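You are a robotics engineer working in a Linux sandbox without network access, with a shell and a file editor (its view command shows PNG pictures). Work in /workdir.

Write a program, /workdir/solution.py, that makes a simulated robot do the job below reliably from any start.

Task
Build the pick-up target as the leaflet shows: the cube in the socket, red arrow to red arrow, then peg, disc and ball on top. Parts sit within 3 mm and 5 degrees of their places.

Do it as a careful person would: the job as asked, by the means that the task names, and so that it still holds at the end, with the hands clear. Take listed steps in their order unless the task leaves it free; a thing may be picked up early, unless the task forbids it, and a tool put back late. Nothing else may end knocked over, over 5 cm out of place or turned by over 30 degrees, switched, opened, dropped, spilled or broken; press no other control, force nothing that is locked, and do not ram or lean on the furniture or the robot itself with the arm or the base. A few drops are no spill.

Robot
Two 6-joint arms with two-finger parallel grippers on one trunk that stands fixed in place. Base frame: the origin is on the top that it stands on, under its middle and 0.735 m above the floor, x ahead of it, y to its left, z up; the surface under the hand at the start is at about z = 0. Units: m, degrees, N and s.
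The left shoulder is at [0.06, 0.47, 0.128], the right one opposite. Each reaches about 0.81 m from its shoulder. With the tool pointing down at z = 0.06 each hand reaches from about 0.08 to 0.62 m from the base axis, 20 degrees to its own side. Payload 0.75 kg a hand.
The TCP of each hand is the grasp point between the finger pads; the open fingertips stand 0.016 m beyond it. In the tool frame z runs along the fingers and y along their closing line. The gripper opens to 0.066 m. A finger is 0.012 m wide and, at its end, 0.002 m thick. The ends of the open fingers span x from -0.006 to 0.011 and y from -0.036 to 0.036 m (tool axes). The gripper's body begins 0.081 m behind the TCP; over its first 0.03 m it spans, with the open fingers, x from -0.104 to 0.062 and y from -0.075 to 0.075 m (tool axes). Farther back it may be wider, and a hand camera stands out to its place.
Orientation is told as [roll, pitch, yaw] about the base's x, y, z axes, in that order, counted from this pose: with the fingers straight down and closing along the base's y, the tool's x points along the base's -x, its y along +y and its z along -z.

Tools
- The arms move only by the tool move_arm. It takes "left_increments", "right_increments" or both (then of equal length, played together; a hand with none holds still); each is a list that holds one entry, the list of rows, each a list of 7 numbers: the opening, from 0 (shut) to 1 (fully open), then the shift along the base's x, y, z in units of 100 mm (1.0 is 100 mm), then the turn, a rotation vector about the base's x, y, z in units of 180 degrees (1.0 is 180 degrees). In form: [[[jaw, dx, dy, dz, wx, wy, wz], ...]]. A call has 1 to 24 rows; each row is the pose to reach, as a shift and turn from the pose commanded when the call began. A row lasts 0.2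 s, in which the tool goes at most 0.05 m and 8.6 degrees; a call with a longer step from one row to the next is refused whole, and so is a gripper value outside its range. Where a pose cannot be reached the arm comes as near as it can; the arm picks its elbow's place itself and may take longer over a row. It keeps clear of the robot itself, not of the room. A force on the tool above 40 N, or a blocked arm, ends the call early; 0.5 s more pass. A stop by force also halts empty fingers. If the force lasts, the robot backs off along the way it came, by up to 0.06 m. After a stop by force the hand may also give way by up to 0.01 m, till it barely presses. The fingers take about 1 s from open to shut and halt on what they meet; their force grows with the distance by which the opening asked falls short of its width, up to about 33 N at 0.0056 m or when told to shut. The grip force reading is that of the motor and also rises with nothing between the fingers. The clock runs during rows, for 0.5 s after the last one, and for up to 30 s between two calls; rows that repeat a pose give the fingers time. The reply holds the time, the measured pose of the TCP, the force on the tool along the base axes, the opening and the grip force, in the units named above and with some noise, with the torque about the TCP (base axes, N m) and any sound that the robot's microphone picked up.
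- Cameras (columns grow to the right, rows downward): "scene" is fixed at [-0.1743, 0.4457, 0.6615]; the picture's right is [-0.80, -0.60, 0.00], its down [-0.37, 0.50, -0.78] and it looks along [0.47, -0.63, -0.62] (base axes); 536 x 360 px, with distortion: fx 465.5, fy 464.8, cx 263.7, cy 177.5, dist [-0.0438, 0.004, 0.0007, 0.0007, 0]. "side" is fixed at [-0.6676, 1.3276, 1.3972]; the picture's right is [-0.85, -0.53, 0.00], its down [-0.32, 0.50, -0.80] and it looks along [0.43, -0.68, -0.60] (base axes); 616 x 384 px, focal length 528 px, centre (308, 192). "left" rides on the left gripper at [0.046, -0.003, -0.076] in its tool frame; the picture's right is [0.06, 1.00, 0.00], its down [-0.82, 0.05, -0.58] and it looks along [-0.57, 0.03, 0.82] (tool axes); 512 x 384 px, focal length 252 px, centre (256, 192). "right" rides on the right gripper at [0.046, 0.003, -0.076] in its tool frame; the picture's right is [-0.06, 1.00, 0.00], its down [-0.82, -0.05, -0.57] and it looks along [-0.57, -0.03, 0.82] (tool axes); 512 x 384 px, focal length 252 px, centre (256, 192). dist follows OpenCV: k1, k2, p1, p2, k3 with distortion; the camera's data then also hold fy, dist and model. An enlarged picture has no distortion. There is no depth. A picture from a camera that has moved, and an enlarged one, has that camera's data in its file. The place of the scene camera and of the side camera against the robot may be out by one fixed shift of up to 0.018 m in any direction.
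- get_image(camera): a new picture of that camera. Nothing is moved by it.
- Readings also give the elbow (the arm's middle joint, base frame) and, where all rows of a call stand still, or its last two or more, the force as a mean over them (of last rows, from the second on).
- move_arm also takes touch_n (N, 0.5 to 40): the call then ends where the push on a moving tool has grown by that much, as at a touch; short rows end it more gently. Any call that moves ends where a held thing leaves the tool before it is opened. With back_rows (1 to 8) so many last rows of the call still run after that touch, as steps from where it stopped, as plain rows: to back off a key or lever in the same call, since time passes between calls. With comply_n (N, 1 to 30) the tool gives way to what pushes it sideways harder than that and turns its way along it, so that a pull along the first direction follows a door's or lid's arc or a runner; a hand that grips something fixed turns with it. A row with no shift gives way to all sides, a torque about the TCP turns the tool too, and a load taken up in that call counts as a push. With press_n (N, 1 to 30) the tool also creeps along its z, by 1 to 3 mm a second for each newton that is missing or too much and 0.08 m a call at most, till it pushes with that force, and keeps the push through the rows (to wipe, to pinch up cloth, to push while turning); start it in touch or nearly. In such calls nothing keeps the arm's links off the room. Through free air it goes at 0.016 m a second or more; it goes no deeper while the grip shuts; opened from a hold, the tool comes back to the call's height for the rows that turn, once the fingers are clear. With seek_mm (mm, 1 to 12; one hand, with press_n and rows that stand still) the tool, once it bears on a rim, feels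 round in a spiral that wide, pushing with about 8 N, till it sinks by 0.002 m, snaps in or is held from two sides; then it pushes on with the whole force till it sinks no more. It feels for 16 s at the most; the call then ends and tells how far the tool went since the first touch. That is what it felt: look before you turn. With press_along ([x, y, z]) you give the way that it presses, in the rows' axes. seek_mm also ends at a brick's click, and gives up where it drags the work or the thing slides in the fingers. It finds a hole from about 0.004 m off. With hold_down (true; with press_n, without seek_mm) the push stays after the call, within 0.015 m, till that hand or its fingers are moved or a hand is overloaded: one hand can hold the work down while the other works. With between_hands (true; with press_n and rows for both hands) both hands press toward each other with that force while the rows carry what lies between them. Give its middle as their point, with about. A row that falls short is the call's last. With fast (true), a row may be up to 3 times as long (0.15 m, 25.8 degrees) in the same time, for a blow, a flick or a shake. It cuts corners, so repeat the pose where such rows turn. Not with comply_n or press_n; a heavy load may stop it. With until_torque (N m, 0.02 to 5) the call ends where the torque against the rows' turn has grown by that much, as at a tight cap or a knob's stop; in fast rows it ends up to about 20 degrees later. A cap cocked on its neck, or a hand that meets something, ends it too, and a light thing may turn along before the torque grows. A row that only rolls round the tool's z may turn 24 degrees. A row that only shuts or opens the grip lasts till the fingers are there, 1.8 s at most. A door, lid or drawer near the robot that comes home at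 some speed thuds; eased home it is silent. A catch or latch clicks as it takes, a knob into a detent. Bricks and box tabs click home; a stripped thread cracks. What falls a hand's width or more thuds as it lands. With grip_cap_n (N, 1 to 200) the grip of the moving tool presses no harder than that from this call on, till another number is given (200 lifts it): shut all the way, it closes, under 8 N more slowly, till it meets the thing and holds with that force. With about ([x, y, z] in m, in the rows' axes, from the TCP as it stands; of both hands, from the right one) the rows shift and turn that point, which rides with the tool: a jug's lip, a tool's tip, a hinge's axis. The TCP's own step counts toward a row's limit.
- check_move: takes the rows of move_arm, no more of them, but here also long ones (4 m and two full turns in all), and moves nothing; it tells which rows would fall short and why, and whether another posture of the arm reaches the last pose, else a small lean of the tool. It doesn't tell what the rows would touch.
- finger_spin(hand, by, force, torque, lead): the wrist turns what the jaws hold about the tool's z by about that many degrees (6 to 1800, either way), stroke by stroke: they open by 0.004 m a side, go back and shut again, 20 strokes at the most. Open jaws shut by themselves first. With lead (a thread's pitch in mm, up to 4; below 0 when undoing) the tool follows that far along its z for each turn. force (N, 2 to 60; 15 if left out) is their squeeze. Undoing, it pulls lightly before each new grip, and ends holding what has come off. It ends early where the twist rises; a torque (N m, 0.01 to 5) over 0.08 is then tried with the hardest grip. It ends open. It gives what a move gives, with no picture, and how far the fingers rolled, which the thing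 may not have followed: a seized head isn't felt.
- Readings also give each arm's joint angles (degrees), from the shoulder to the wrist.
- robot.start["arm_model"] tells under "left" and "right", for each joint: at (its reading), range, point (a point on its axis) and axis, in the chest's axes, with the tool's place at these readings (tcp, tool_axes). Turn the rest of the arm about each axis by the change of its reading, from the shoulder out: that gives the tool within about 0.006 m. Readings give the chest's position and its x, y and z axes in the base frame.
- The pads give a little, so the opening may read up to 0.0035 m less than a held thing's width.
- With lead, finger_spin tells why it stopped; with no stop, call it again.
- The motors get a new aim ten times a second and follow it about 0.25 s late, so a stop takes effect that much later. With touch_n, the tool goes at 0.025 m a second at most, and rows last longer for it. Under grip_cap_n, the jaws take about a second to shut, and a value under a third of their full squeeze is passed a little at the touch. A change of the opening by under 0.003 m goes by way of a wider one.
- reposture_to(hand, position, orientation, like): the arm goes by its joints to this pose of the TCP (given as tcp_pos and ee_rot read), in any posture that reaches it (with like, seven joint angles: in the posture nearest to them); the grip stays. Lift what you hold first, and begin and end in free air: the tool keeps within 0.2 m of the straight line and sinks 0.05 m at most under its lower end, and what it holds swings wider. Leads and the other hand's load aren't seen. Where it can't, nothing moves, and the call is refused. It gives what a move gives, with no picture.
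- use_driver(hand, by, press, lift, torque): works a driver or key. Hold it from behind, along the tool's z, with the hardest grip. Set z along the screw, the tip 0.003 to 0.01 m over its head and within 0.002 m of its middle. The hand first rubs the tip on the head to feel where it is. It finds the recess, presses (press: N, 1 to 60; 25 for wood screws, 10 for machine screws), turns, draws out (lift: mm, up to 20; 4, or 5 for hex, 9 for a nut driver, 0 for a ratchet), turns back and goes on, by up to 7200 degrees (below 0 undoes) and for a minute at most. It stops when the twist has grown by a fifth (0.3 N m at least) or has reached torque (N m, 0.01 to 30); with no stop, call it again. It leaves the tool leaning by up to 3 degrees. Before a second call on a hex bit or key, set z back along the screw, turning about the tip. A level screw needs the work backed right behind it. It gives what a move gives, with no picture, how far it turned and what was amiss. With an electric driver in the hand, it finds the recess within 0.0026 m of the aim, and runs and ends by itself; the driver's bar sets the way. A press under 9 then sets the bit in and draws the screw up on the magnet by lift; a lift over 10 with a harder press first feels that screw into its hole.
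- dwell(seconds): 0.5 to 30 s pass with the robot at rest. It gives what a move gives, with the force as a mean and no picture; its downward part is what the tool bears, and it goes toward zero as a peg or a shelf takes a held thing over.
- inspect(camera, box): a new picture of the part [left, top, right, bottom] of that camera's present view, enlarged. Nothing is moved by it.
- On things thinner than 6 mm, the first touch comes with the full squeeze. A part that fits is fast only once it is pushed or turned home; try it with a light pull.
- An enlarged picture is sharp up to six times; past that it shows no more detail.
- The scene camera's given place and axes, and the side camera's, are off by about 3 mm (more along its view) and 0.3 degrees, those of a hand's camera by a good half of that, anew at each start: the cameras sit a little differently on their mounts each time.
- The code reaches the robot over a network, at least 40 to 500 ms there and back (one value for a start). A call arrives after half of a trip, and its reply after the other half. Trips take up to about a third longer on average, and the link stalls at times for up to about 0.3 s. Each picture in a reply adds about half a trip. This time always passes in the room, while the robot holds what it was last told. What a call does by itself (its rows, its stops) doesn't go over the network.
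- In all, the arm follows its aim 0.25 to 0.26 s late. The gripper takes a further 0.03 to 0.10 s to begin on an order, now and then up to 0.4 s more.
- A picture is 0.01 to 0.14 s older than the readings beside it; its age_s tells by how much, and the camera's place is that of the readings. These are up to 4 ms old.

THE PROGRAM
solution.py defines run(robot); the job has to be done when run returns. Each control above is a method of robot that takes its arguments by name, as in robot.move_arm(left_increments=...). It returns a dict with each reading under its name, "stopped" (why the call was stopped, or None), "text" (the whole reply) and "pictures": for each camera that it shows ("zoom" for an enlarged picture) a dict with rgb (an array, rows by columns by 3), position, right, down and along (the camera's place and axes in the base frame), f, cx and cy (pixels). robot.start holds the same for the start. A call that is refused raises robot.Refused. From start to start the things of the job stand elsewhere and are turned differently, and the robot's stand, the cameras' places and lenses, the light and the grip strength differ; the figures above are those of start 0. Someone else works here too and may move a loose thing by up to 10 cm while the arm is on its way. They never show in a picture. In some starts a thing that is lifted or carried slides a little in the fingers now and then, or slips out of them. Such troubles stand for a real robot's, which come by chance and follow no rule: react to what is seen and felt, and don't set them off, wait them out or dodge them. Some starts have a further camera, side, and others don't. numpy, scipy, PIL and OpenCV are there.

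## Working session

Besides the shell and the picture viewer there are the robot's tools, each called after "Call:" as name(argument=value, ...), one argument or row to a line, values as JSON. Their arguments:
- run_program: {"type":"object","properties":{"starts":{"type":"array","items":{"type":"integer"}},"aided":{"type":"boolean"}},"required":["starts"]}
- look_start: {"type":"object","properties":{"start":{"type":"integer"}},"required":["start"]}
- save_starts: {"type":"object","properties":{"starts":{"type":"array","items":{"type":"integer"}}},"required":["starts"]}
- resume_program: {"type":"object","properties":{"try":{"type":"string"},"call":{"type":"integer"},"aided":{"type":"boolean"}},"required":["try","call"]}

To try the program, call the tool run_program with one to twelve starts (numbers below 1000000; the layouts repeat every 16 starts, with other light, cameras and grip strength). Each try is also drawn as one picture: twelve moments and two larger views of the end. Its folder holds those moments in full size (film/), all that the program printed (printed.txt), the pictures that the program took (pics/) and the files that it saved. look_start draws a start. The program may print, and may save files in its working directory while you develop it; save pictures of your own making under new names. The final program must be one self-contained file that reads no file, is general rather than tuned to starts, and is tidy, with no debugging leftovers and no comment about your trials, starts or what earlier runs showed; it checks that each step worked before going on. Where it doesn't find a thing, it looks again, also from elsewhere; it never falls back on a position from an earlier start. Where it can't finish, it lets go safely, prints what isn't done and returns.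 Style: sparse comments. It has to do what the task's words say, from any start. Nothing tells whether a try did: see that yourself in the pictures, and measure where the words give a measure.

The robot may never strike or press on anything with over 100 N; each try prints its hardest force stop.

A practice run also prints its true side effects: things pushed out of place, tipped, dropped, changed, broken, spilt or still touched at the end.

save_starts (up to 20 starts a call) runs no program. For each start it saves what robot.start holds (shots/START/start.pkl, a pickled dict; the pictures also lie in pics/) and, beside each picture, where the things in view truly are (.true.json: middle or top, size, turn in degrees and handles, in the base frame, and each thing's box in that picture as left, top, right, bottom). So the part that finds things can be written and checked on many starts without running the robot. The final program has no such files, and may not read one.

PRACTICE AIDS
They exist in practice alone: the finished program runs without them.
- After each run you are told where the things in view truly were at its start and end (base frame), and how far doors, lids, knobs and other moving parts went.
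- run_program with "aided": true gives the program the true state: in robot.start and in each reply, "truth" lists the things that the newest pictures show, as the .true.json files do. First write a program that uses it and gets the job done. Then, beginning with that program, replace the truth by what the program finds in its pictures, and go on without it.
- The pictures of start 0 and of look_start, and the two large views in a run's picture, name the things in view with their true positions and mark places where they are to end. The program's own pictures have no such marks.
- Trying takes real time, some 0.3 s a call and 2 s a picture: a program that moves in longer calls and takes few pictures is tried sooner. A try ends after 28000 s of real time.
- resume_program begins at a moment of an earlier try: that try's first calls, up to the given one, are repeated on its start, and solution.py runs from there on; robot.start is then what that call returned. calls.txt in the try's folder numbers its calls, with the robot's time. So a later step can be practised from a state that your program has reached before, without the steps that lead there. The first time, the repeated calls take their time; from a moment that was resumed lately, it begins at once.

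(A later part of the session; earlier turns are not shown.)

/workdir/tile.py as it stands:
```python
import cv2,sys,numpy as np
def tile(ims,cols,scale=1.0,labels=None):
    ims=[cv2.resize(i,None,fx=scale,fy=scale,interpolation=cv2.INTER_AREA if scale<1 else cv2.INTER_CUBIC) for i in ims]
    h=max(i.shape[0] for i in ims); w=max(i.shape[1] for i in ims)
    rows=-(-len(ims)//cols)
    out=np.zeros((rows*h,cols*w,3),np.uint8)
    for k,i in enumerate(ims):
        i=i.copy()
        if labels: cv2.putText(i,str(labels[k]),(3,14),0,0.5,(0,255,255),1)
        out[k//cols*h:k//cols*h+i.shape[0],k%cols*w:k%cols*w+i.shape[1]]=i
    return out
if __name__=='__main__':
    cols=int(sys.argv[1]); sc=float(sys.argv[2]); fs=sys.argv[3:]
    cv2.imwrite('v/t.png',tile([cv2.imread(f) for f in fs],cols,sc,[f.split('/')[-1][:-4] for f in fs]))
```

Call:
run_program(
  starts=[50012,50013,50014,50015,50016,50017,50018,50019,50020,50021,50022,50023],
)

```text
start 50012: the program ran to its end; ended at 308 s after 184 calls; force stops 0; side effects: none; picture: runs/027_start50012/film.png
truly, at the start (base frame, m): drilled cube middle [0.29, 0.007, 0.025], turned -170.0 degrees; round peg middle [0.305, -0.262, 0.048], turned 90.0 degrees; cup disc middle [0.256, 0.253, 0.013], turned -92.0 degrees; hard ball middle [0.236, -0.083, 0.033], turned 41.0 degrees; leaflet middle [0.464, -0.092, 0.133], turned -96.0 degrees; camera middle [0.585, 0.4, 0.044], turned -65.0 degrees; tennis ball middle [0.615, -0.5, 0.033], turned -90.0 degrees
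truly, at the end (base frame, m): drilled cube middle [0.295, -0.1, 0.033], turned -90.0 degrees; round peg middle [0.295, -0.1, 0.07], turned 100.0 degrees; cup disc middle [0.295, -0.1, 0.109], turned 3.0 degrees; hard ball middle [0.295, -0.1, 0.143], turned -61.0 degrees; clipboard middle [0.415, -0.62, 0.009], turned -93.0 degrees; camera middle [0.585, 0.4, 0.044], turned -65.0 degrees; tennis ball middle [0.615, -0.5, 0.033], turned -90.0 degrees; leaflet middle [0.464, -0.092, 0.133], turned -96.0 degrees
Cube, peg, disc and ball sit in their places.

start 50013: the program ran to its end; ended at 201 s after 184 calls; force stops 0; side effects: none; picture: runs/027_start50013/film.png
truly, at the start (base frame, m): drilled cube middle [0.251, 0.241, 0.025], turned -94.0 degrees; round peg middle [0.255, -0.062, 0.048], turned 90.0 degrees; cup disc middle [0.221, 0.308, 0.013], turned -93.0 degrees; hard ball middle [0.235, 0.16, 0.033], turned -4.0 degrees; clipboard middle [0.365, -0.42, 0.009], turned -93.0 degrees; tennis ball middle [0.565, -0.3, 0.033], turned -90.0 degrees; camera middle [0.535, 0.6, 0.044], turned -65.0 degrees; leaflet middle [0.433, 0.127, 0.133], turned -94.0 degrees
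truly, at the end (base frame, m): drilled cube middle [0.245, 0.1, 0.033], turned -90.0 degrees; round peg middle [0.245, 0.1, 0.07], turned 97.0 degrees; cup disc middle [0.245, 0.1, 0.109], turned -115.0 degrees; hard ball middle [0.245, 0.1, 0.143], turned 29.0 degrees; clipboard middle [0.365, -0.42, 0.009], turned -93.0 degrees; camera middle [0.535, 0.6, 0.044], turned -65.0 degrees; tennis ball middle [0.565, -0.3, 0.033], turned -90.0 degrees; leaflet middle [0.433, 0.127, 0.133], turned -94.0 degrees
Cube, peg, disc and ball sit in their places.

start 50014: the program ran to its end; ended at 255 s after 189 calls; force stops 0; side effects: none; picture: runs/027_start50014/film.png
truly, at the start (base frame, m): drilled cube middle [0.345, -0.045, 0.025], turned -25.0 degrees; round peg middle [0.255, -0.112, 0.048], turned 90.0 degrees; cup disc middle [0.306, 0.2, 0.013], turned 46.0 degrees; hard ball middle [0.387, -0.192, 0.025], turned -60.0 degrees; leaflet middle [0.502, 0.065, 0.133], turned -90.0 degrees; tennis ball middle [0.565, -0.35, 0.033], turned -90.0 degrees; clipboard middle [0.365, -0.47, 0.009], turned -93.0 degrees
truly, at the end (base frame, m): drilled cube middle [0.245, 0.05, 0.033], turned -90.0 degrees; round peg middle [0.245, 0.049, 0.07], turned 91.0 degrees; cup disc middle [0.244, 0.05, 0.109], turned 28.0 degrees; hard ball middle [0.244, 0.05, 0.143], turned -59.0 degrees; clipboard middle [0.365, -0.47, 0.009], turned -93.0 degrees; camera middle [0.535, 0.55, 0.044], turned -65.0 degrees; tennis ball middle [0.565, -0.35, 0.033], turned -90.0 degrees; leaflet middle [0.502, 0.065, 0.133], turned -90.0 degrees
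Cube, peg, disc and ball sit in their places.

start 50015: the program ran to its end; ended at 256 s after 185 calls; force stops 0; side effects: none; picture: runs/027_start50015/film.png
truly, at the start (base frame, m): drilled cube middle [0.264, 0.214, 0.025], turned -39.0 degrees; round peg middle [0.305, -0.062, 0.048], turned 90.0 degrees; cup disc middle [0.074, 0.199, 0.013], turned 53.0 degrees; hard ball middle [0.344, -0.189, 0.025], turned 55.0 degrees; leaflet middle [0.471, 0.123, 0.133], turned -85.0 degrees; tennis ball middle [0.615, -0.3, 0.033], turned -90.0 degrees; clipboard middle [0.415, -0.42, 0.009], turned -93.0 degrees
truly, at the end (base frame, m): drilled cube middle [0.295, 0.1, 0.033], turned -90.0 degrees; round peg middle [0.296, 0.1, 0.07], turned 106.0 degrees; cup disc middle [0.296, 0.1, 0.109], turned 80.0 degrees; hard ball middle [0.296, 0.1, 0.143], turned 72.0 degrees; clipboard middle [0.415, -0.42, 0.009], turned -93.0 degrees; camera middle [0.585, 0.6, 0.044], turned -65.0 degrees; tennis ball middle [0.615, -0.3, 0.033], turned -90.0 degrees; leaflet middle [0.471, 0.123, 0.133], turned -85.0 degrees
Cube, peg, disc and ball sit in their places.

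start 50016: the program ran to its end; ended at 233 s after 186 calls; force stops 0; side effects: none; picture: runs/027_start50016/film.png
truly, at the start (base frame, m): drilled cube middle [0.341, -0.151, 0.025], turned 102.0 degrees; round peg middle [0.255, -0.212, 0.048], turned 90.0 degrees; cup disc middle [0.126, 0.077, 0.013], turned 90.0 degrees; hard ball middle [0.258, -0.153, 0.025], turned -176.0 degrees; leaflet middle [0.496, -0.056, 0.133], turned -93.0 degrees
truly, at the end (base frame, m): drilled cube middle [0.245, -0.049, 0.033], turned -90.0 degrees; round peg middle [0.245, -0.05, 0.07], turned 108.0 degrees; cup disc middle [0.245, -0.05, 0.109], turned 92.0 degrees; hard ball middle [0.245, -0.05, 0.143], turned -177.0 degrees; clipboard middle [0.365, -0.57, 0.009], turned -93.0 degrees; camera middle [0.535, 0.45, 0.044], turned -65.0 degrees; tennis ball middle [0.565, -0.45, 0.033], turned -90.0 degrees; leaflet middle [0.496, -0.056, 0.133], turned -93.0 degrees
Cube, peg, disc and ball sit in their places.

start 50017: the program ran to its end; ended at 237 s after 170 calls; force stops 0; side effects: none; picture: runs/027_start50017/film.png
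truly, at the start (base frame, m): drilled cube middle [0.16, 0.293, 0.025], turned -87.0 degrees; round peg middle [0.205, -0.162, 0.048], turned 90.0 degrees; cup disc middle [0.165, 0.143, 0.013], turned 131.0 degrees; hard ball middle [0.226, -0.066, 0.033], turned 145.0 degrees; leaflet middle [0.437, -0.081, 0.133], turned -94.0 degrees
truly, at the end (base frame, m): drilled cube middle [0.195, 0.0, 0.033], turned -90.0 degrees; round peg middle [0.194, -0.001, 0.07], turned 112.0 degrees; cup disc middle [0.194, -0.001, 0.109], turned 128.0 degrees; hard ball middle [0.194, -0.001, 0.143], turned 145.0 degrees; camera middle [0.485, 0.5, 0.044], turned -65.0 degrees; clipboard middle [0.315, -0.52, 0.009], turned -93.0 degrees; tennis ball middle [0.515, -0.4, 0.033], turned -90.0 degrees; leaflet middle [0.437, -0.081, 0.133], turned -94.0 degrees
Cube, peg, disc and ball sit in their places.

start 50018: the program ran to its end; ended at 333 s after 219 calls; force stops 0; side effects: none; picture: runs/027_start50018/film.png
truly, at the start (base frame, m): drilled cube middle [0.314, 0.329, 0.025], turned 127.0 degrees; round peg middle [0.255, -0.212, 0.048], turned 90.0 degrees; cup disc middle [0.135, 0.183, 0.013], turned -22.0 degrees; hard ball middle [0.333, -0.235, 0.025], turned -139.0 degrees; leaflet middle [0.466, 0.058, 0.133], turned -89.0 degrees; camera middle [0.535, 0.45, 0.044], turned -65.0 degrees; tennis ball middle [0.565, -0.45, 0.033], turned -90.0 degrees
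truly, at the end (base frame, m): drilled cube middle [0.245, -0.05, 0.033], turned -90.0 degrees; round peg middle [0.245, -0.051, 0.07], turned 89.0 degrees; cup disc middle [0.246, -0.051, 0.109], turned -21.0 degrees; hard ball middle [0.246, -0.051, 0.143], turned -109.0 degrees; clipboard middle [0.365, -0.57, 0.009], turned -93.0 degrees; camera middle [0.535, 0.45, 0.044], turned -65.0 degrees; tennis ball middle [0.565, -0.45, 0.033], turned -90.0 degrees; leaflet middle [0.466, 0.058, 0.133], turned -89.0 degrees
The cube is not where it was
Cube, peg, disc and ball sit in their places.

start 50019: the program ran to its end; ended at 255 s after 190 calls; force stops 0; side effects: none; picture: runs/027_start50019/film.png
truly, at the start (base frame, m): drilled cube middle [0.18, -0.083, 0.025], turned -178.0 degrees; round peg middle [0.355, -0.212, 0.048], turned 90.0 degrees; cup disc middle [0.516, 0.295, 0.013], turned 172.0 degrees; hard ball middle [0.326, 0.005, 0.033], turned -158.0 degrees; leaflet middle [0.574, -0.143, 0.133], turned -79.0 degrees; tennis ball middle [0.665, -0.45, 0.033], turned -90.0 degrees
truly, at the end (base frame, m): drilled cube middle [0.345, -0.05, 0.033], turned -90.0 degrees; round peg middle [0.345, -0.05, 0.07], turned 111.0 degrees; cup disc middle [0.345, -0.05, 0.109], turned 132.0 degrees; hard ball middle [0.345, -0.05, 0.143], turned -143.0 degrees; clipboard middle [0.465, -0.57, 0.009], turned -93.0 degrees; camera middle [0.635, 0.45, 0.044], turned -65.0 degrees; tennis ball middle [0.665, -0.45, 0.033], turned -90.0 degrees; leaflet middle [0.574, -0.143, 0.133], turned -79.0 degrees
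Cube, peg, disc and ball sit in their places.

start 50020: the program ran to its end; ended at 230 s after 179 calls; force stops 0; side effects: none; picture: runs/027_start50020/film.png
truly, at the start (base frame, m): drilled cube middle [0.135, -0.026, 0.025], turned -139.0 degrees; round peg middle [0.255, -0.212, 0.048], turned 90.0 degrees; cup disc middle [0.273, -0.139, 0.013], turned -78.0 degrees; hard ball middle [0.327, -0.009, 0.025], turned -14.0 degrees; leaflet middle [0.5, -0.064, 0.133], turned -94.0 degrees; tennis ball middle [0.565, -0.45, 0.033], turned -90.0 degrees; clipboard middle [0.365, -0.57, 0.009], turned -93.0 degrees
truly, at the end (base frame, m): drilled cube middle [0.245, -0.05, 0.033], turned -90.0 degrees; round peg middle [0.245, -0.05, 0.07], turned 106.0 degrees; cup disc middle [0.245, -0.05, 0.109], turned -78.0 degrees; hard ball middle [0.245, -0.05, 0.143], turned -14.0 degrees; clipboard middle [0.365, -0.57, 0.009], turned -93.0 degrees; camera middle [0.535, 0.45, 0.044], turned -65.0 degrees; tennis ball middle [0.565, -0.45, 0.033], turned -90.0 degrees; leaflet middle [0.5, -0.064, 0.133], turned -94.0 degrees
Cube, peg, disc and ball sit in their places.

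start 50021: the program ran to its end; ended at 310 s after 190 calls; force stops 0; side effects: none; picture: runs/027_start50021/film.png
truly, at the start (base frame, m): drilled cube middle [0.284, 0.254, 0.025], turned 102.0 degrees; round peg middle [0.255, -0.212, 0.048], turned 90.0 degrees; cup disc middle [0.129, -0.065, 0.013], turned 157.0 degrees; hard ball middle [0.187, -0.337, 0.025], turned -62.0 degrees; leaflet middle [0.429, -0.131, 0.133], turned -80.0 degrees; tennis ball middle [0.565, -0.45, 0.033], turned -90.0 degrees; clipboard middle [0.365, -0.57, 0.009], turned -93.0 degrees
truly, at the end (base frame, m): drilled cube middle [0.245, -0.05, 0.033], turned -90.0 degrees; round peg middle [0.245, -0.05, 0.07], turned 104.0 degrees; cup disc middle [0.245, -0.05, 0.109], turned 125.0 degrees; hard ball middle [0.245, -0.05, 0.143], turned -32.0 degrees; clipboard middle [0.365, -0.57, 0.009], turned -93.0 degrees; camera middle [0.535, 0.45, 0.044], turned -65.0 degrees; tennis ball middle [0.565, -0.45, 0.033], turned -90.0 degrees; leaflet middle [0.429, -0.131, 0.133], turned -80.0 degrees
Cube, peg, disc and ball sit in their places.

start 50022: the program ran to its end; ended at 292 s after 197 calls; force stops 0; side effects: none; picture: runs/027_start50022/film.png
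truly, at the start (base frame, m): drilled cube middle [0.274, 0.252, 0.025], turned 66.0 degrees; round peg middle [0.205, -0.262, 0.048], turned 90.0 degrees; cup disc middle [0.272, -0.206, 0.013], turned -20.0 degrees; hard ball middle [0.173, -0.188, 0.025], turned 11.0 degrees; leaflet middle [0.441, -0.18, 0.133], turned -92.0 degrees; tennis ball middle [0.515, -0.5, 0.033], turned -90.0 degrees; clipboard middle [0.315, -0.62, 0.009], turned -93.0 degrees
truly, at the end (base frame, m): drilled cube middle [0.196, -0.099, 0.033], turned -90.0 degrees; round peg middle [0.195, -0.1, 0.07], turned 105.0 degrees; cup disc middle [0.195, -0.1, 0.109], turned -3.0 degrees; hard ball middle [0.195, -0.1, 0.143], turned -47.0 degrees; camera middle [0.485, 0.4, 0.044], turned -65.0 degrees; tennis ball middle [0.515, -0.5, 0.033], turned -90.0 degrees; clipboard middle [0.315, -0.62, 0.009], turned -93.0 degrees; leaflet middle [0.441, -0.18, 0.133], turned -92.0 degrees
The disc is not where it was
Cube, peg, disc and ball sit in their places.

start 50023: the program ran to its end; ended at 287 s after 195 calls; force stops 0; side effects: none; picture: runs/027_start50023/film.png
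truly, at the start (base frame, m): drilled cube middle [0.078, 0.188, 0.025], turned 66.0 degrees; round peg middle [0.205, -0.112, 0.048], turned 90.0 degrees; cup disc middle [0.202, 0.285, 0.013], turned -112.0 degrees; hard ball middle [0.119, -0.091, 0.025], turned 137.0 degrees; leaflet middle [0.417, 0.147, 0.133], turned -85.0 degrees; camera middle [0.485, 0.55, 0.044], turned -65.0 degrees
truly, at the end (base frame, m): drilled cube middle [0.195, 0.05, 0.033], turned -90.0 degrees; round peg middle [0.195, 0.049, 0.07], turned 100.0 degrees; cup disc middle [0.194, 0.05, 0.109], turned -134.0 degrees; hard ball middle [0.194, 0.05, 0.143], turned 138.0 degrees; clipboard middle [0.315, -0.47, 0.009], turned -93.0 degrees; camera middle [0.485, 0.55, 0.044], turned -65.0 degrees; tennis ball middle [0.515, -0.35, 0.033], turned -90.0 degrees; leaflet middle [0.417, 0.147, 0.133], turned -85.0 degrees
Cube, peg, disc and ball sit in their places.
```

View /workdir/runs/027_start50018/film.png

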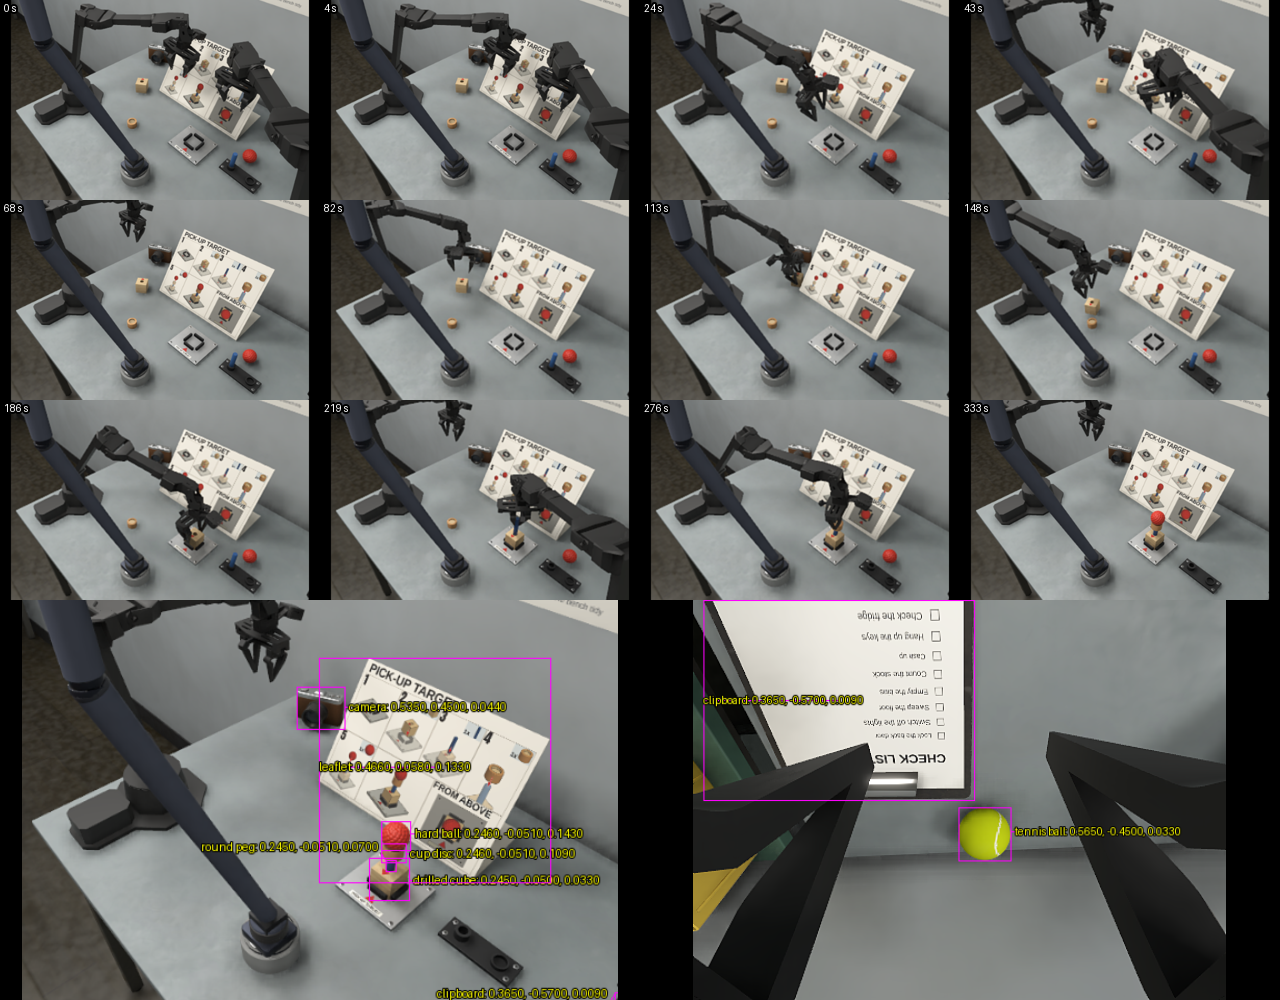

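View /workdir/runs/026_start50011/film.png

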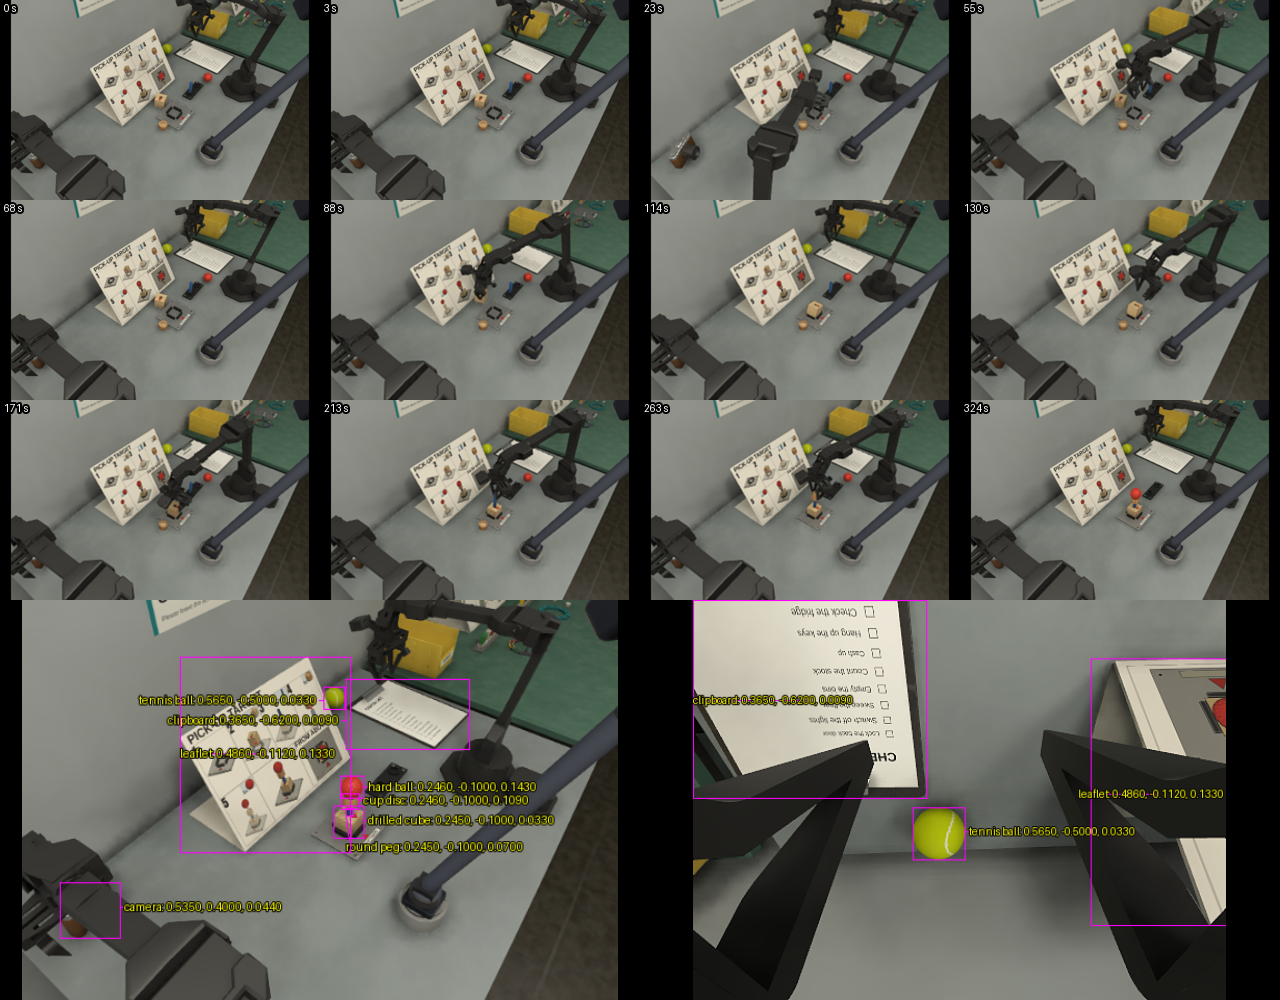

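```bash
cd /workdir && for d in runs/026_* runs/027_*; do echo "$d: $(tr '\n' '|' < $d/printed.txt)"; done; grep -nE "open\(|pickle|np\.load|truth|imread|imwrite|sleep" solution.py | head; python3 -m py_compile solution.py && echo compiled; md5sum solution.py
```

```text
runs/026_start50000: The disc is not where it was|Cube, peg, disc and ball sit in their places.|
runs/026_start50001: The cube is not where it was|The ball is not seen to sit in its place|Cube, peg, disc and ball sit in their places.|
runs/026_start50002: Cube, peg, disc and ball sit in their places.|
runs/026_start50003: The cube is not where it was|Cube, peg, disc and ball sit in their places.|
runs/026_start50004: Cube, peg, disc and ball sit in their places.|
runs/026_start50005: The cube is not where it was|Cube, peg, disc and ball sit in their places.|
runs/026_start50006: Cube, peg, disc and ball sit in their places.|
runs/026_start50007: Cube, peg, disc and ball sit in their places.|
runs/026_start50008: Cube, peg, disc and ball sit in their places.|
runs/026_start50009: Cube, peg, disc and ball sit in their places.|
runs/026_start50010: Cube, peg, disc and ball sit in their places.|
runs/026_start50011: The cube is not seen to sit in its place|Cube, peg, disc and ball sit in their places.|
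runs/027_start50012: Cube, peg, disc and ball sit in their places.|
runs/027_start50013: Cube, peg, disc and ball sit in their places.|
runs/027_start50014: Cube, peg, disc and ball sit in their places.|
runs/027_start50015: Cube, peg, disc and ball sit in their places.|
runs/027_start50016: Cube, peg, disc and ball sit in their places.|
runs/027_start50017: Cube, peg, disc and ball sit in their places.|
runs/027_start50018: The cube is not where it was|Cube, peg, disc and ball sit in their places.|
runs/027_start50019: Cube, peg, disc and ball sit in their places.|
runs/027_start50020: Cube, peg, disc and ball sit in their places.|
runs/027_start50021: Cube, peg, disc and ball sit in their places.|
runs/027_start50022: The disc is not where it was|Cube, peg, disc and ball sit in their places.|
runs/027_start50023: Cube, peg, disc and ball sit in their places.|
compiled
f8946b7f978ff619a90a98de6f116674  solution.py
```

```bash
cd /workdir && cat dev/pics.py; echo; sed -n 45,110p runs/026_start50011/calls.txt | cut -c1-170; ls runs/026_start50011/pics | grep png | sed -n 1,200p | tr '\n' ' '
```

```text
import sys,glob,cv2; sys.path+=['/workdir/dev']
from tile import tile
run=glob.glob(f'/workdir/runs/{sys.argv[1]}')[-1]
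calls=[int(l.split()[0]) for l in open(run+'/calls.txt') if l.split()[-1] in ('inspect','get_image')]
files=sorted(f for f in glob.glob(run+'/pics/*.png') if not f.split('/')[-1].startswith('000'))
assert len(calls)==len(files)
m=dict(zip(calls,files)); cs=[int(c) for c in sys.argv[2:]]
cv2.imwrite('/workdir/v/t.png',tile([cv2.resize(cv2.imread(m[c]),(512,384)) for c in cs],3,1,[str(c) for c in cs]))
print([m[c] for c in cs])

45 67.5 s inspect
46 68.0 s get_image
47 68.4 s inspect
48 69.1 s inspect
49 69.8 s get_image
50 70.2 s inspect
51 70.8 s inspect
52 71.5 s inspect
53 71.9 s inspect
54 72.4 s inspect
55 72.9 s inspect
56 77.3 s move_arm
57 77.5 s inspect
58 79.7 s move_arm
59 79.9 s inspect
60 82.5 s move_arm
61 82.8 s inspect
62 84.9 s move_arm
63 87.3 s move_arm
64 87.6 s inspect
65 91.9 s move_arm
66 92.2 s inspect
67 92.6 s inspect
68 95.0 s move_arm
69 95.2 s inspect
70 95.7 s inspect
71 97.2 s move_arm
72 99.2 s move_arm
73 100.8 s move_arm
74 102.4 s move_arm
75 103.6 s move_arm
76 105.2 s move_arm
77 107.8 s move_arm
78 108.1 s inspect
79 108.7 s inspect
80 113.7 s move_arm
81 114.0 s inspect
82 114.4 s inspect
83 114.9 s inspect
84 115.4 s inspect
85 116.0 s get_image
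86 116.4 s inspect
87 117.1 s inspect
88 117.7 s inspect
89 118.5 s inspect
90 119.1 s inspect
91 119.8 s get_image
92 120.3 s inspect
93 121.0 s inspect
94 121.6 s inspect
95 122.3 s inspect
96 122.9 s inspect
97 123.6 s get_image
98 124.1 s inspect
99 126.1 s inspect
100 130.2 s move_arm
101 130.5 s inspect
102 131.1 s inspect
103 135.2 s move_arm
104 140.5 s move_arm
105 140.8 s inspect
106 141.4 s inspect
107 147.1 s move_arm
108 151.4 s move_arm
109 151.7 s inspect
110 154.0 s move_arm
000_left.png 000_right.png 000_scene.png 000_side.png 001_scene.png 002_scene.png 003_zoom.png 004_scene.png 005_zoom.png 006_scene.png 007_zoom.png 008_scene.png 009_zoom.png 010_zoom.png 011_zoom.png 012_scene.png 013_zoom.png 017_left.png 018_zoom.png 020_zoom.png 023_zoom.png 025_zoom.png 028_zoom.png 032_right.png 033_zoom.png 036_zoom.png 038_zoom.png 041_zoom.png 043_zoom.png 046_zoom.png 047_side.png 048_zoom.png 049_scene.png 050_zoom.png 051_scene.png 052_zoom.png 053_scene.png 054_zoom.png 055_zoom.png 056_scene.png 057_zoom.png 058_zoom.png 059_zoom.png 060_zoom.png 061_zoom.png 062_zoom.png 065_zoom.png 067_zoom.png 070_zoom.png 073_zoom.png 076_zoom.png 077_zoom.png 080_zoom.png 081_zoom.png 091_zoom.png 092_zoom.png 095_zoom.png 096_zoom.png 097_zoom.png 098_zoom.png 099_scene.png 100_zoom.png 101_zoom.png 102_zoom.png 103_zoom.png 104_zoom.png 105_side.png 106_zoom.png 107_zoom.png 108_zoom.png 109_zoom.png 111_zoom.png 112_scene.png 113_zoom.png 114_zoom.png 117_zoom.png 118_zoom.png 122_zoom.png 123_zoom.png 127_zoom.png 129_zoom.png 131_zoom.png 135_zoom.png 137_zoom.png 138_zoom.png 140_zoom.png 141_zoom.png 150_zoom.png 151_zoom.png 154_zoom.png 155_zoom.png 156_zoom.png 157_zoom.png 160_zoom.png 162_zoom.png 164_zoom.png 169_zoom.png 171_zoom.png 172_zoom.png 174_zoom.png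 175_zoom.png 194_zoom.png 195_zoom.png 197_zoom.png 199_zoom.png 200_zoom.png 202_zoom.png 204_zoom.png 206_zoom.png 210_zoom.png 212_zoom.png 213_zoom.png 214_zoom.png 216_zoom.png 217_zoom.png 219_zoom.png 230_zoom.png 231_zoom.png 232_zoom.png 234_zoom.png 235_zoom.png 237_zoom.png 239_zoom.png 241_zoom.png 245_zoom.png 248_zoom.png 249_zoom.png 250_zoom.png 252_zoom.png 253_zoom.png 254_zoom.png 261_zoom.png 262_zoom.png 263_zoom.png 265_zoom.png 
```

```bash
cd /workdir && sed -n 40,100p runs/027_start50018/calls.txt | cut -c1-170; ls runs/027_start50018/pics | grep png | sed -n 1,200p | tr '\n' ' '
```

```text
40 67.2 s inspect
41 67.8 s get_image
42 68.3 s inspect
43 68.8 s get_image
44 69.4 s inspect
45 70.0 s get_image
46 70.5 s inspect
47 71.2 s inspect
48 72.0 s inspect
49 72.6 s get_image
50 73.1 s inspect
51 73.9 s inspect
52 74.8 s inspect
53 75.3 s inspect
54 75.8 s inspect
55 76.4 s inspect
56 82.5 s move_arm
57 83.5 s move_arm
58 83.9 s inspect
59 86.2 s move_arm
60 86.6 s inspect
61 89.5 s move_arm
62 89.9 s get_image
63 90.5 s inspect
64 96.9 s move_arm
65 98.0 s move_arm
66 98.4 s inspect
67 98.9 s inspect
68 99.4 s inspect
69 100.1 s inspect
70 107.0 s move_arm
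71 107.3 s inspect
72 109.7 s move_arm
73 110.0 s inspect
74 112.6 s move_arm
75 113.0 s inspect
76 115.4 s move_arm
77 117.9 s move_arm
78 118.2 s inspect
79 124.2 s move_arm
80 127.2 s move_arm
81 127.6 s inspect
82 129.8 s move_arm
83 131.5 s move_arm
84 133.0 s move_arm
85 134.2 s move_arm
86 135.8 s move_arm
87 138.5 s move_arm
88 142.2 s move_arm
89 142.6 s inspect
90 143.1 s inspect
91 143.6 s inspect
92 144.3 s inspect
93 147.9 s move_arm
94 148.3 s inspect
95 150.6 s move_arm
96 150.9 s inspect
97 152.4 s move_arm
98 154.7 s move_arm
99 155.1 s inspect
100 157.3 s move_arm
000_left.png 000_right.png 000_scene.png 000_side.png 001_scene.png 002_side.png 003_scene.png 004_zoom.png 005_scene.png 006_zoom.png 007_scene.png 008_zoom.png 009_scene.png 010_zoom.png 011_zoom.png 012_scene.png 013_zoom.png 017_left.png 018_zoom.png 020_zoom.png 023_zoom.png 025_zoom.png 028_zoom.png 032_right.png 033_zoom.png 036_zoom.png 039_zoom.png 041_zoom.png 044_zoom.png 047_zoom.png 048_zoom.png 049_scene.png 050_zoom.png 051_scene.png 052_zoom.png 053_scene.png 054_zoom.png 055_zoom.png 056_zoom.png 057_scene.png 058_zoom.png 059_zoom.png 060_zoom.png 061_zoom.png 062_zoom.png 063_zoom.png 067_zoom.png 069_zoom.png 072_left.png 073_zoom.png 077_zoom.png 078_zoom.png 079_zoom.png 080_zoom.png 083_zoom.png 085_zoom.png 087_zoom.png 091_zoom.png 095_zoom.png 105_zoom.png 106_zoom.png 107_zoom.png 108_zoom.png 111_zoom.png 113_zoom.png 116_zoom.png 120_zoom.png 122_zoom.png 123_zoom.png 126_zoom.png 127_zoom.png 143_zoom.png 144_zoom.png 146_zoom.png 147_zoom.png 149_zoom.png 150_zoom.png 152_zoom.png 154_zoom.png 156_zoom.png 160_zoom.png 162_zoom.png 163_zoom.png 166_zoom.png 167_zoom.png 177_zoom.png 178_zoom.png 180_zoom.png 181_zoom.png 182_zoom.png 185_zoom.png 187_zoom.png 189_zoom.png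 192_zoom.png 195_zoom.png 196_zoom.png 197_zoom.png 199_zoom.png 200_zoom.png 201_zoom.png 214_zoom.png 215_zoom.png 216_zoom.png 218_zoom.png 219_zoom.png 222_zoom.png 224_zoom.png 226_zoom.png 229_zoom.png 233_zoom.png 234_zoom.png 235_zoom.png 237_zoom.png 238_zoom.png 239_zoom.png 245_zoom.png 246_zoom.png 247_zoom.png 250_zoom.png 
```

```bash
cd /workdir && python3 dev/pics.py 026_start50011 64 66 67 69 70 78 79 81 82 && cp v/t.png v/t50011.png && python3 dev/pics.py 027_start50018 55 58 60 62 66 71 75 78 81 89 91 94 && cp v/t.png v/t50018.png; grep -n "not where it was" -B32 -A10 solution.py | head -120
```

```text
['/workdir/runs/026_start50011/pics/073_zoom.png', '/workdir/runs/026_start50011/pics/076_zoom.png', '/workdir/runs/026_start50011/pics/077_zoom.png', '/workdir/runs/026_start50011/pics/080_zoom.png', '/workdir/runs/026_start50011/pics/081_zoom.png', '/workdir/runs/026_start50011/pics/091_zoom.png', '/workdir/runs/026_start50011/pics/092_zoom.png', '/workdir/runs/026_start50011/pics/095_zoom.png', '/workdir/runs/026_start50011/pics/096_zoom.png']
['/workdir/runs/027_start50018/pics/063_zoom.png', '/workdir/runs/027_start50018/pics/067_zoom.png', '/workdir/runs/027_start50018/pics/069_zoom.png', '/workdir/runs/027_start50018/pics/072_left.png', '/workdir/runs/027_start50018/pics/077_zoom.png', '/workdir/runs/027_start50018/pics/083_zoom.png', '/workdir/runs/027_start50018/pics/087_zoom.png', '/workdir/runs/027_start50018/pics/091_zoom.png', '/workdir/runs/027_start50018/pics/095_zoom.png', '/workdir/runs/027_start50018/pics/105_zoom.png', '/workdir/runs/027_start50018/pics/107_zoom.png', '/workdir/runs/027_start50018/pics/111_zoom.png']
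1343-            return True
1344-        return move.cost > HANDLING and self.move_to_seat(move.name, name).cost + HANDLING < move.cost
1345-
1346-    def plan(self):
1347-        name = self.next_part()
1348-        move = self.move_to_seat(name)
1349-        for other in PARTS:
1350-            if other != name and other not in self.built and self.is_in_the_way(other, move):
1351-                aside = self.move_aside(other)
1352-                if np.isfinite(aside.cost):
1353-                    return aside
1354-        if np.isinf(move.cost):
1355-            del self.at[name]
1356-            self.missed[name] += 1
1357-            raise Trouble(f"no way is found to take the {name}")
1358-        return move
1359-
1360-    # ------------------------------------------------------------ taking and setting
1361-
1362-    def watch(self, arm, name, span):
1363-        """Measures a part while the hand closes in on it; it may have been moved meanwhile."""
1364-        expected = self.at[name]
1365-        found = self.scene.track(arm.side, name, expected, span, 2)
1366-        if found.score > 0.55:
1367-            self.at[name] = at_rest(name, as_marked(name, found))
1368-            distance, turned = apart(name, self.at[name], expected)
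1369-            if distance < span + 0.003 and turned < 12:
1370-                return self.at[name]
1371-        self.back_off(arm)
1372-        del self.at[name]
1373-        self.missed[name] += 1
1374-        self.search([arm.side], name)
1375:        raise Trouble(f"the {name} is not where it was")
1376-
1377-    def pick(self, move):
1378-        name, arm, grip = move.name, move.arm, move.grip
1379-        self.at[name] = move.start
1380-        arm.opening = opening_for(name)
1381-        self.travel(arm, move.start @ grip @ shift(z=-APPROACH))
1382-        # Far from the plate the cameras agree less well, so each miss widens the first look.
1383-        T = self.watch(arm, name, 0.018 + 0.006 * min(self.missed[name], 3))
1384-        arm.among_things = True
1385-        arm.line(T @ grip @ shift(z=-0.04), 0.008)
--
1397-        self.empty_grips[name] = 0
1398-        arm.load, arm.in_hand = name, inverse(arm.tool) @ T
1399-        arm.in_hand[1, 3] = 0
1400-        arm.line(shift(z=rise_for(name)) @ arm.tool, 0.007)
1401-        self.scene.measure_load(arm)
1402-
1403-    def choose_stand(self, arm, goals):
1404-        """The best of the goals, and the tool pose for it, with the part as it now sits in the fingers."""
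1405-        name, extra = arm.load, 0
1406-        if name == "ball":
1407-            turns = GRIPS[name][0] @ pose(arm.in_hand[:3, :3])
1408-            turns[..., :3, 3] = 0
1409-            turns, extra = turns.reshape(-1, 4, 4), np.tile(SLANT_COSTS[name], len(turns))
1410-        else:
1411-            turns = turn(2, np.arange(0, 360, 360 if name == "cube" else 5))
1412-        tools = np.array(goals)[:, None] @ turns @ inverse(arm.in_hand)
1413-        cost = stand_costs(arm, name, tools, self.obstacles()) + extra
1414-        if np.isinf(cost.min()):
1415-            raise Trouble(f"the {name} cannot be set down as it is held")
1416-        k = np.unravel_index(cost.argmin(), cost.shape)
1417-        return goals[k[0]], tools[k]
1418-
1419-    def insert(self, arm):
1420-        """Sets the held part into its seat, aiming anew each time that it catches on the rim."""
1421-        name, part, gap = arm.load, PARTS[arm.load], 0.0035
1422-        stand = self.choose_stand(arm, [self.scene.seat_of(name)])[1]
1423-        for aside in (0, 0.02, 0.04):
1424-            self.travel(arm, shift(z=rise_for(name) + aside / 2) @ stand @ shift(-aside))
1425-            self.scene.measure_load(arm)
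1426-            if self.scene.measure_base(arm, name, 0.008):
1427-                break
1428-        else:
1429:            raise Trouble(f"the {part.base} is not where it was")
1430-        for attempt in range(8):
1431-            arm.line(shift(z=part.entry + gap + 0.003) @ arm.tool_for(self.scene.seat_of(name), stand), 0.006)
1432-            self.scene.measure_load(arm)
1433-            self.scene.measure_base(arm, name, 0.003)
1434-            # After three misses the aim is spread round the measured place.
1435-            spread = turn(2, 144 * attempt)[:3, 0] * 0.0012 * (attempt > 2)
1436-            seated = shift(*spread) @ arm.tool_for(self.scene.seat_of(name), stand)
1437-            tip = apply(arm.in_hand, -part.half_height * (name != "ball") * UP[None])[0]
1438-            home = apply(seated, tip[None])[0, 2]
1439-            arm.poise(shift(z=part.entry - 0.001) @ seated, tip, part.play, gap + 0.001)
```

View /workdir/v/t50011.png

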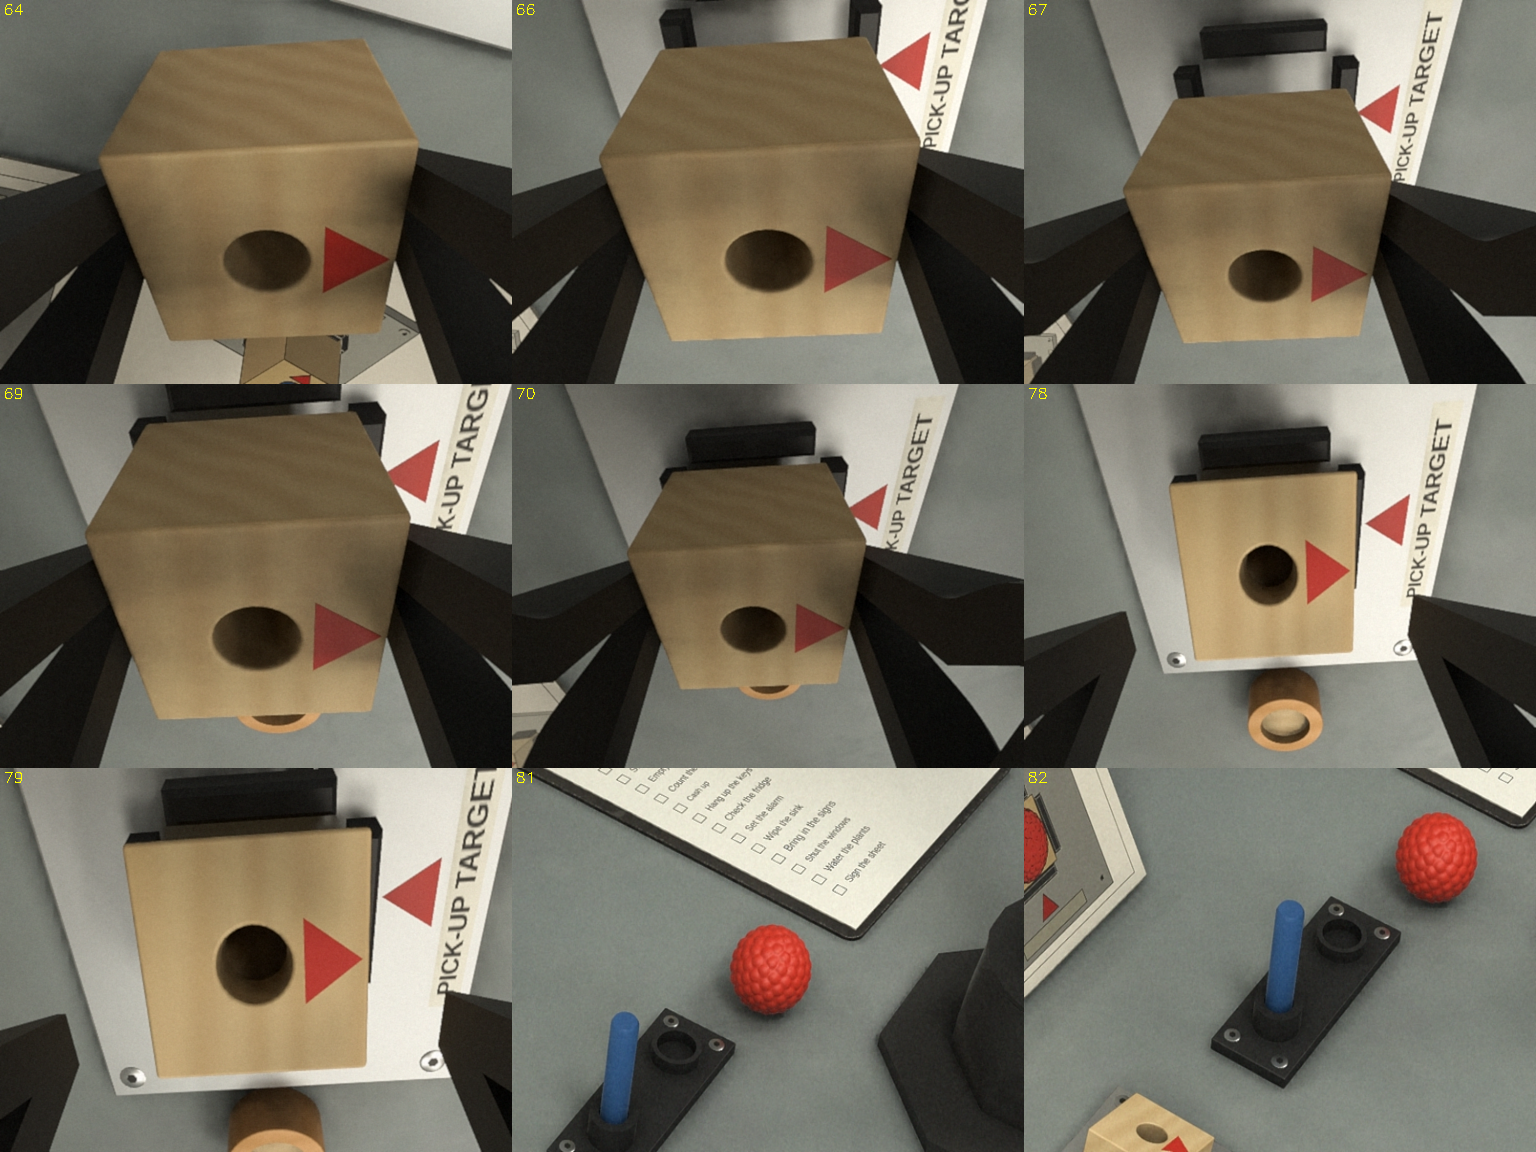

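View /workdir/v/t50018.png

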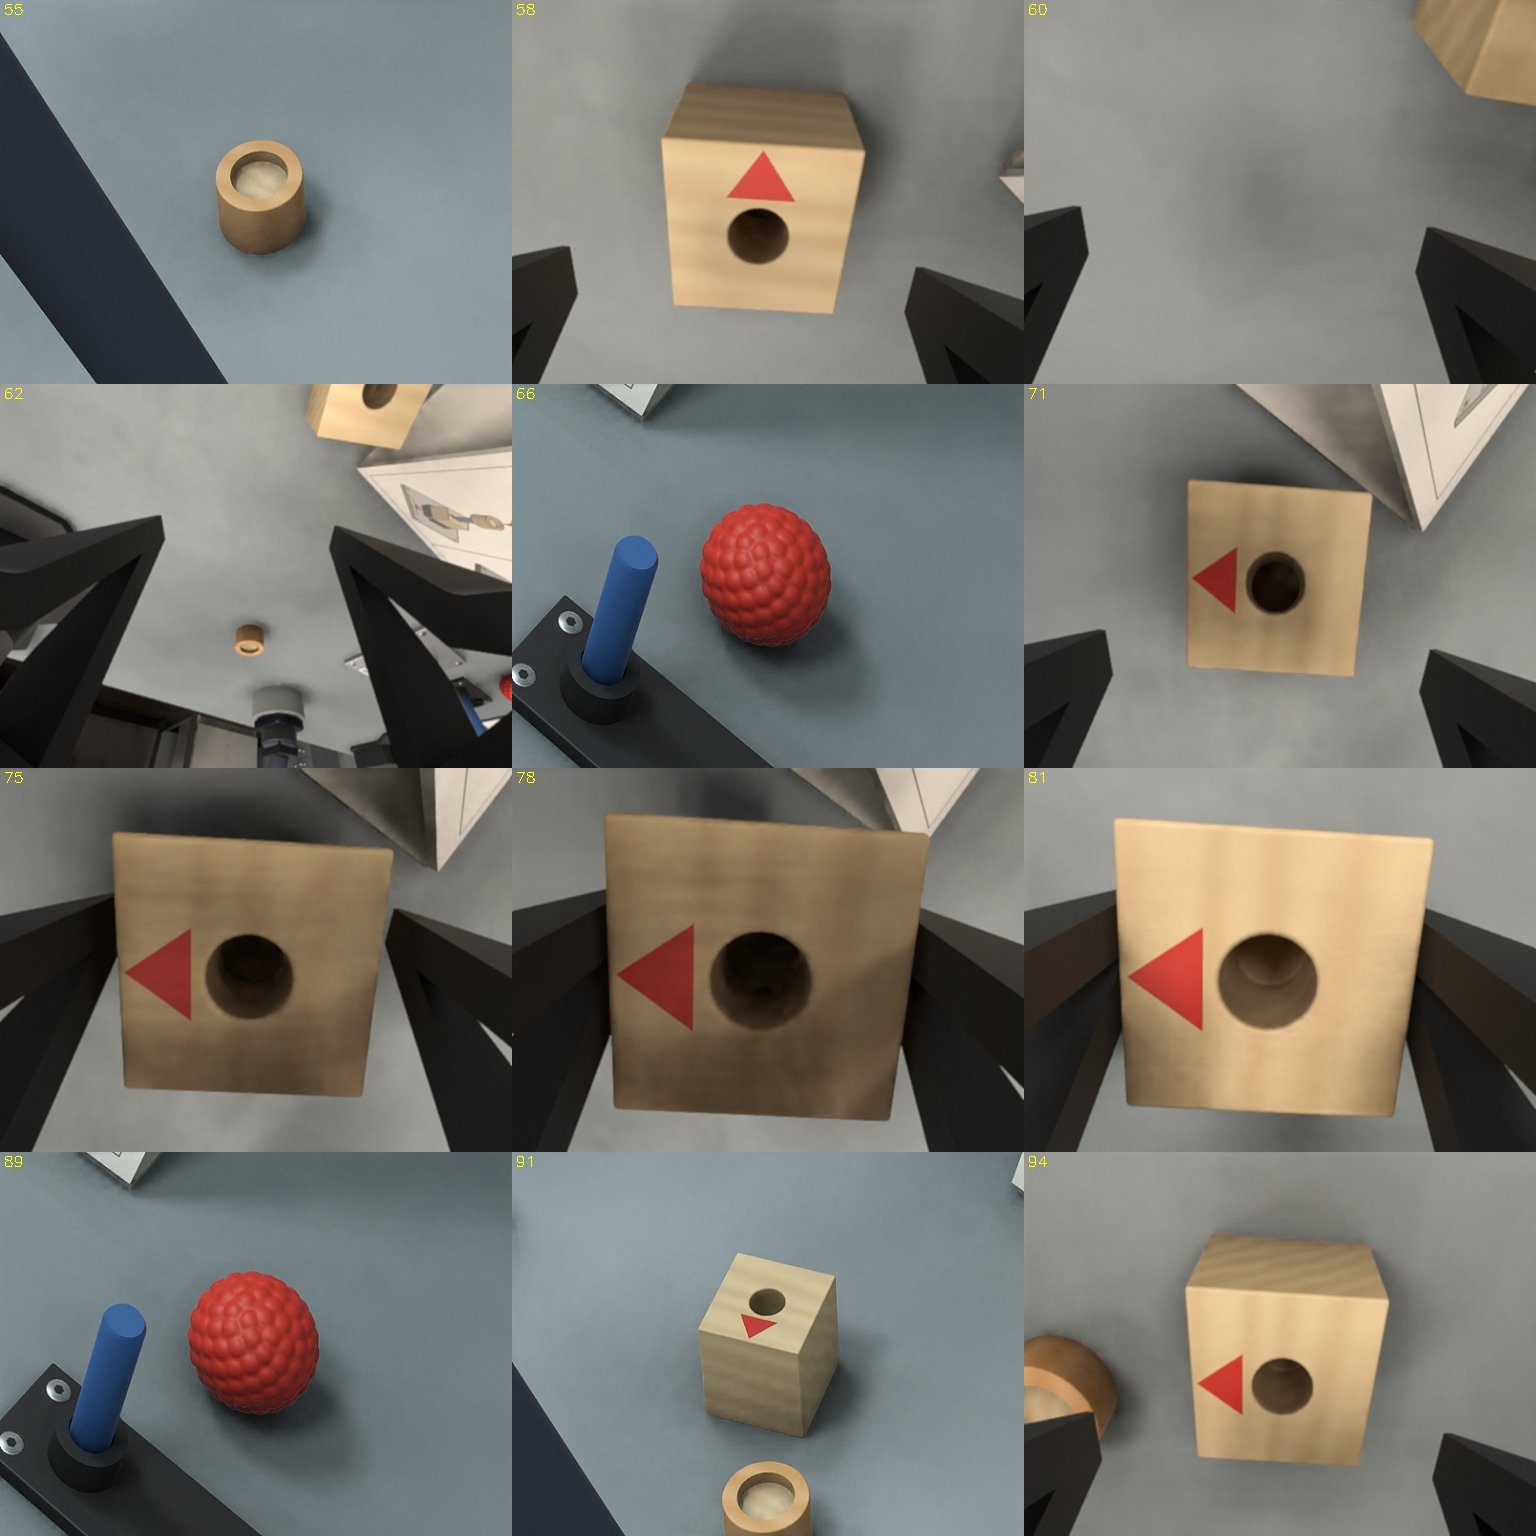

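```bash
cd /workdir && tail -45 runs/026_start50001/calls.txt | tr '\n' ';'; cs=$(awk '$NF=="inspect"||$NF=="get_image"{print $1}' runs/026_start50001/calls.txt | tail -18 | tr '\n' ' '); echo; echo $cs; python3 dev/pics.py 026_start50001 $cs >/dev/null; python3 -c "
import cv2
a=cv2.imread('v/t.png'); cv2.imwrite('v/t50001.png',cv2.resize(a,None,fx=.6,fy=.6,interpolation=cv2.INTER_AREA))"
```

```text
150 194.3 s move_arm;151 195.4 s move_arm;152 196.5 s move_arm;153 198.6 s move_arm;154 201.1 s move_arm;155 201.3 s inspect;156 201.8 s inspect;157 202.1 s inspect;158 207.1 s move_arm;159 207.2 s inspect;160 207.6 s inspect;161 212.5 s move_arm;162 212.7 s inspect;163 214.7 s move_arm;164 214.9 s inspect;165 217.1 s move_arm;166 217.3 s inspect;167 219.1 s move_arm;168 221.1 s move_arm;169 221.3 s inspect;170 226.6 s move_arm;171 226.8 s inspect;172 227.2 s inspect;173 227.7 s inspect;174 229.6 s move_arm;175 229.8 s inspect;176 230.1 s inspect;177 230.6 s inspect;178 231.9 s move_arm;179 233.8 s move_arm;180 234.9 s move_arm;181 236.4 s move_arm;182 238.9 s move_arm;183 239.1 s inspect;184 239.6 s inspect;185 239.9 s inspect;186 245.1 s move_arm;187 245.3 s inspect;188 245.6 s inspect;189 250.4 s move_arm;190 250.6 s inspect;191 251.1 s inspect;192 251.5 s inspect;193 256.3 s move_arm;194 256.4 s inspect;
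164 166 169 171 172 173 175 176 177 183 184 185 187 188 190 191 192 194
```

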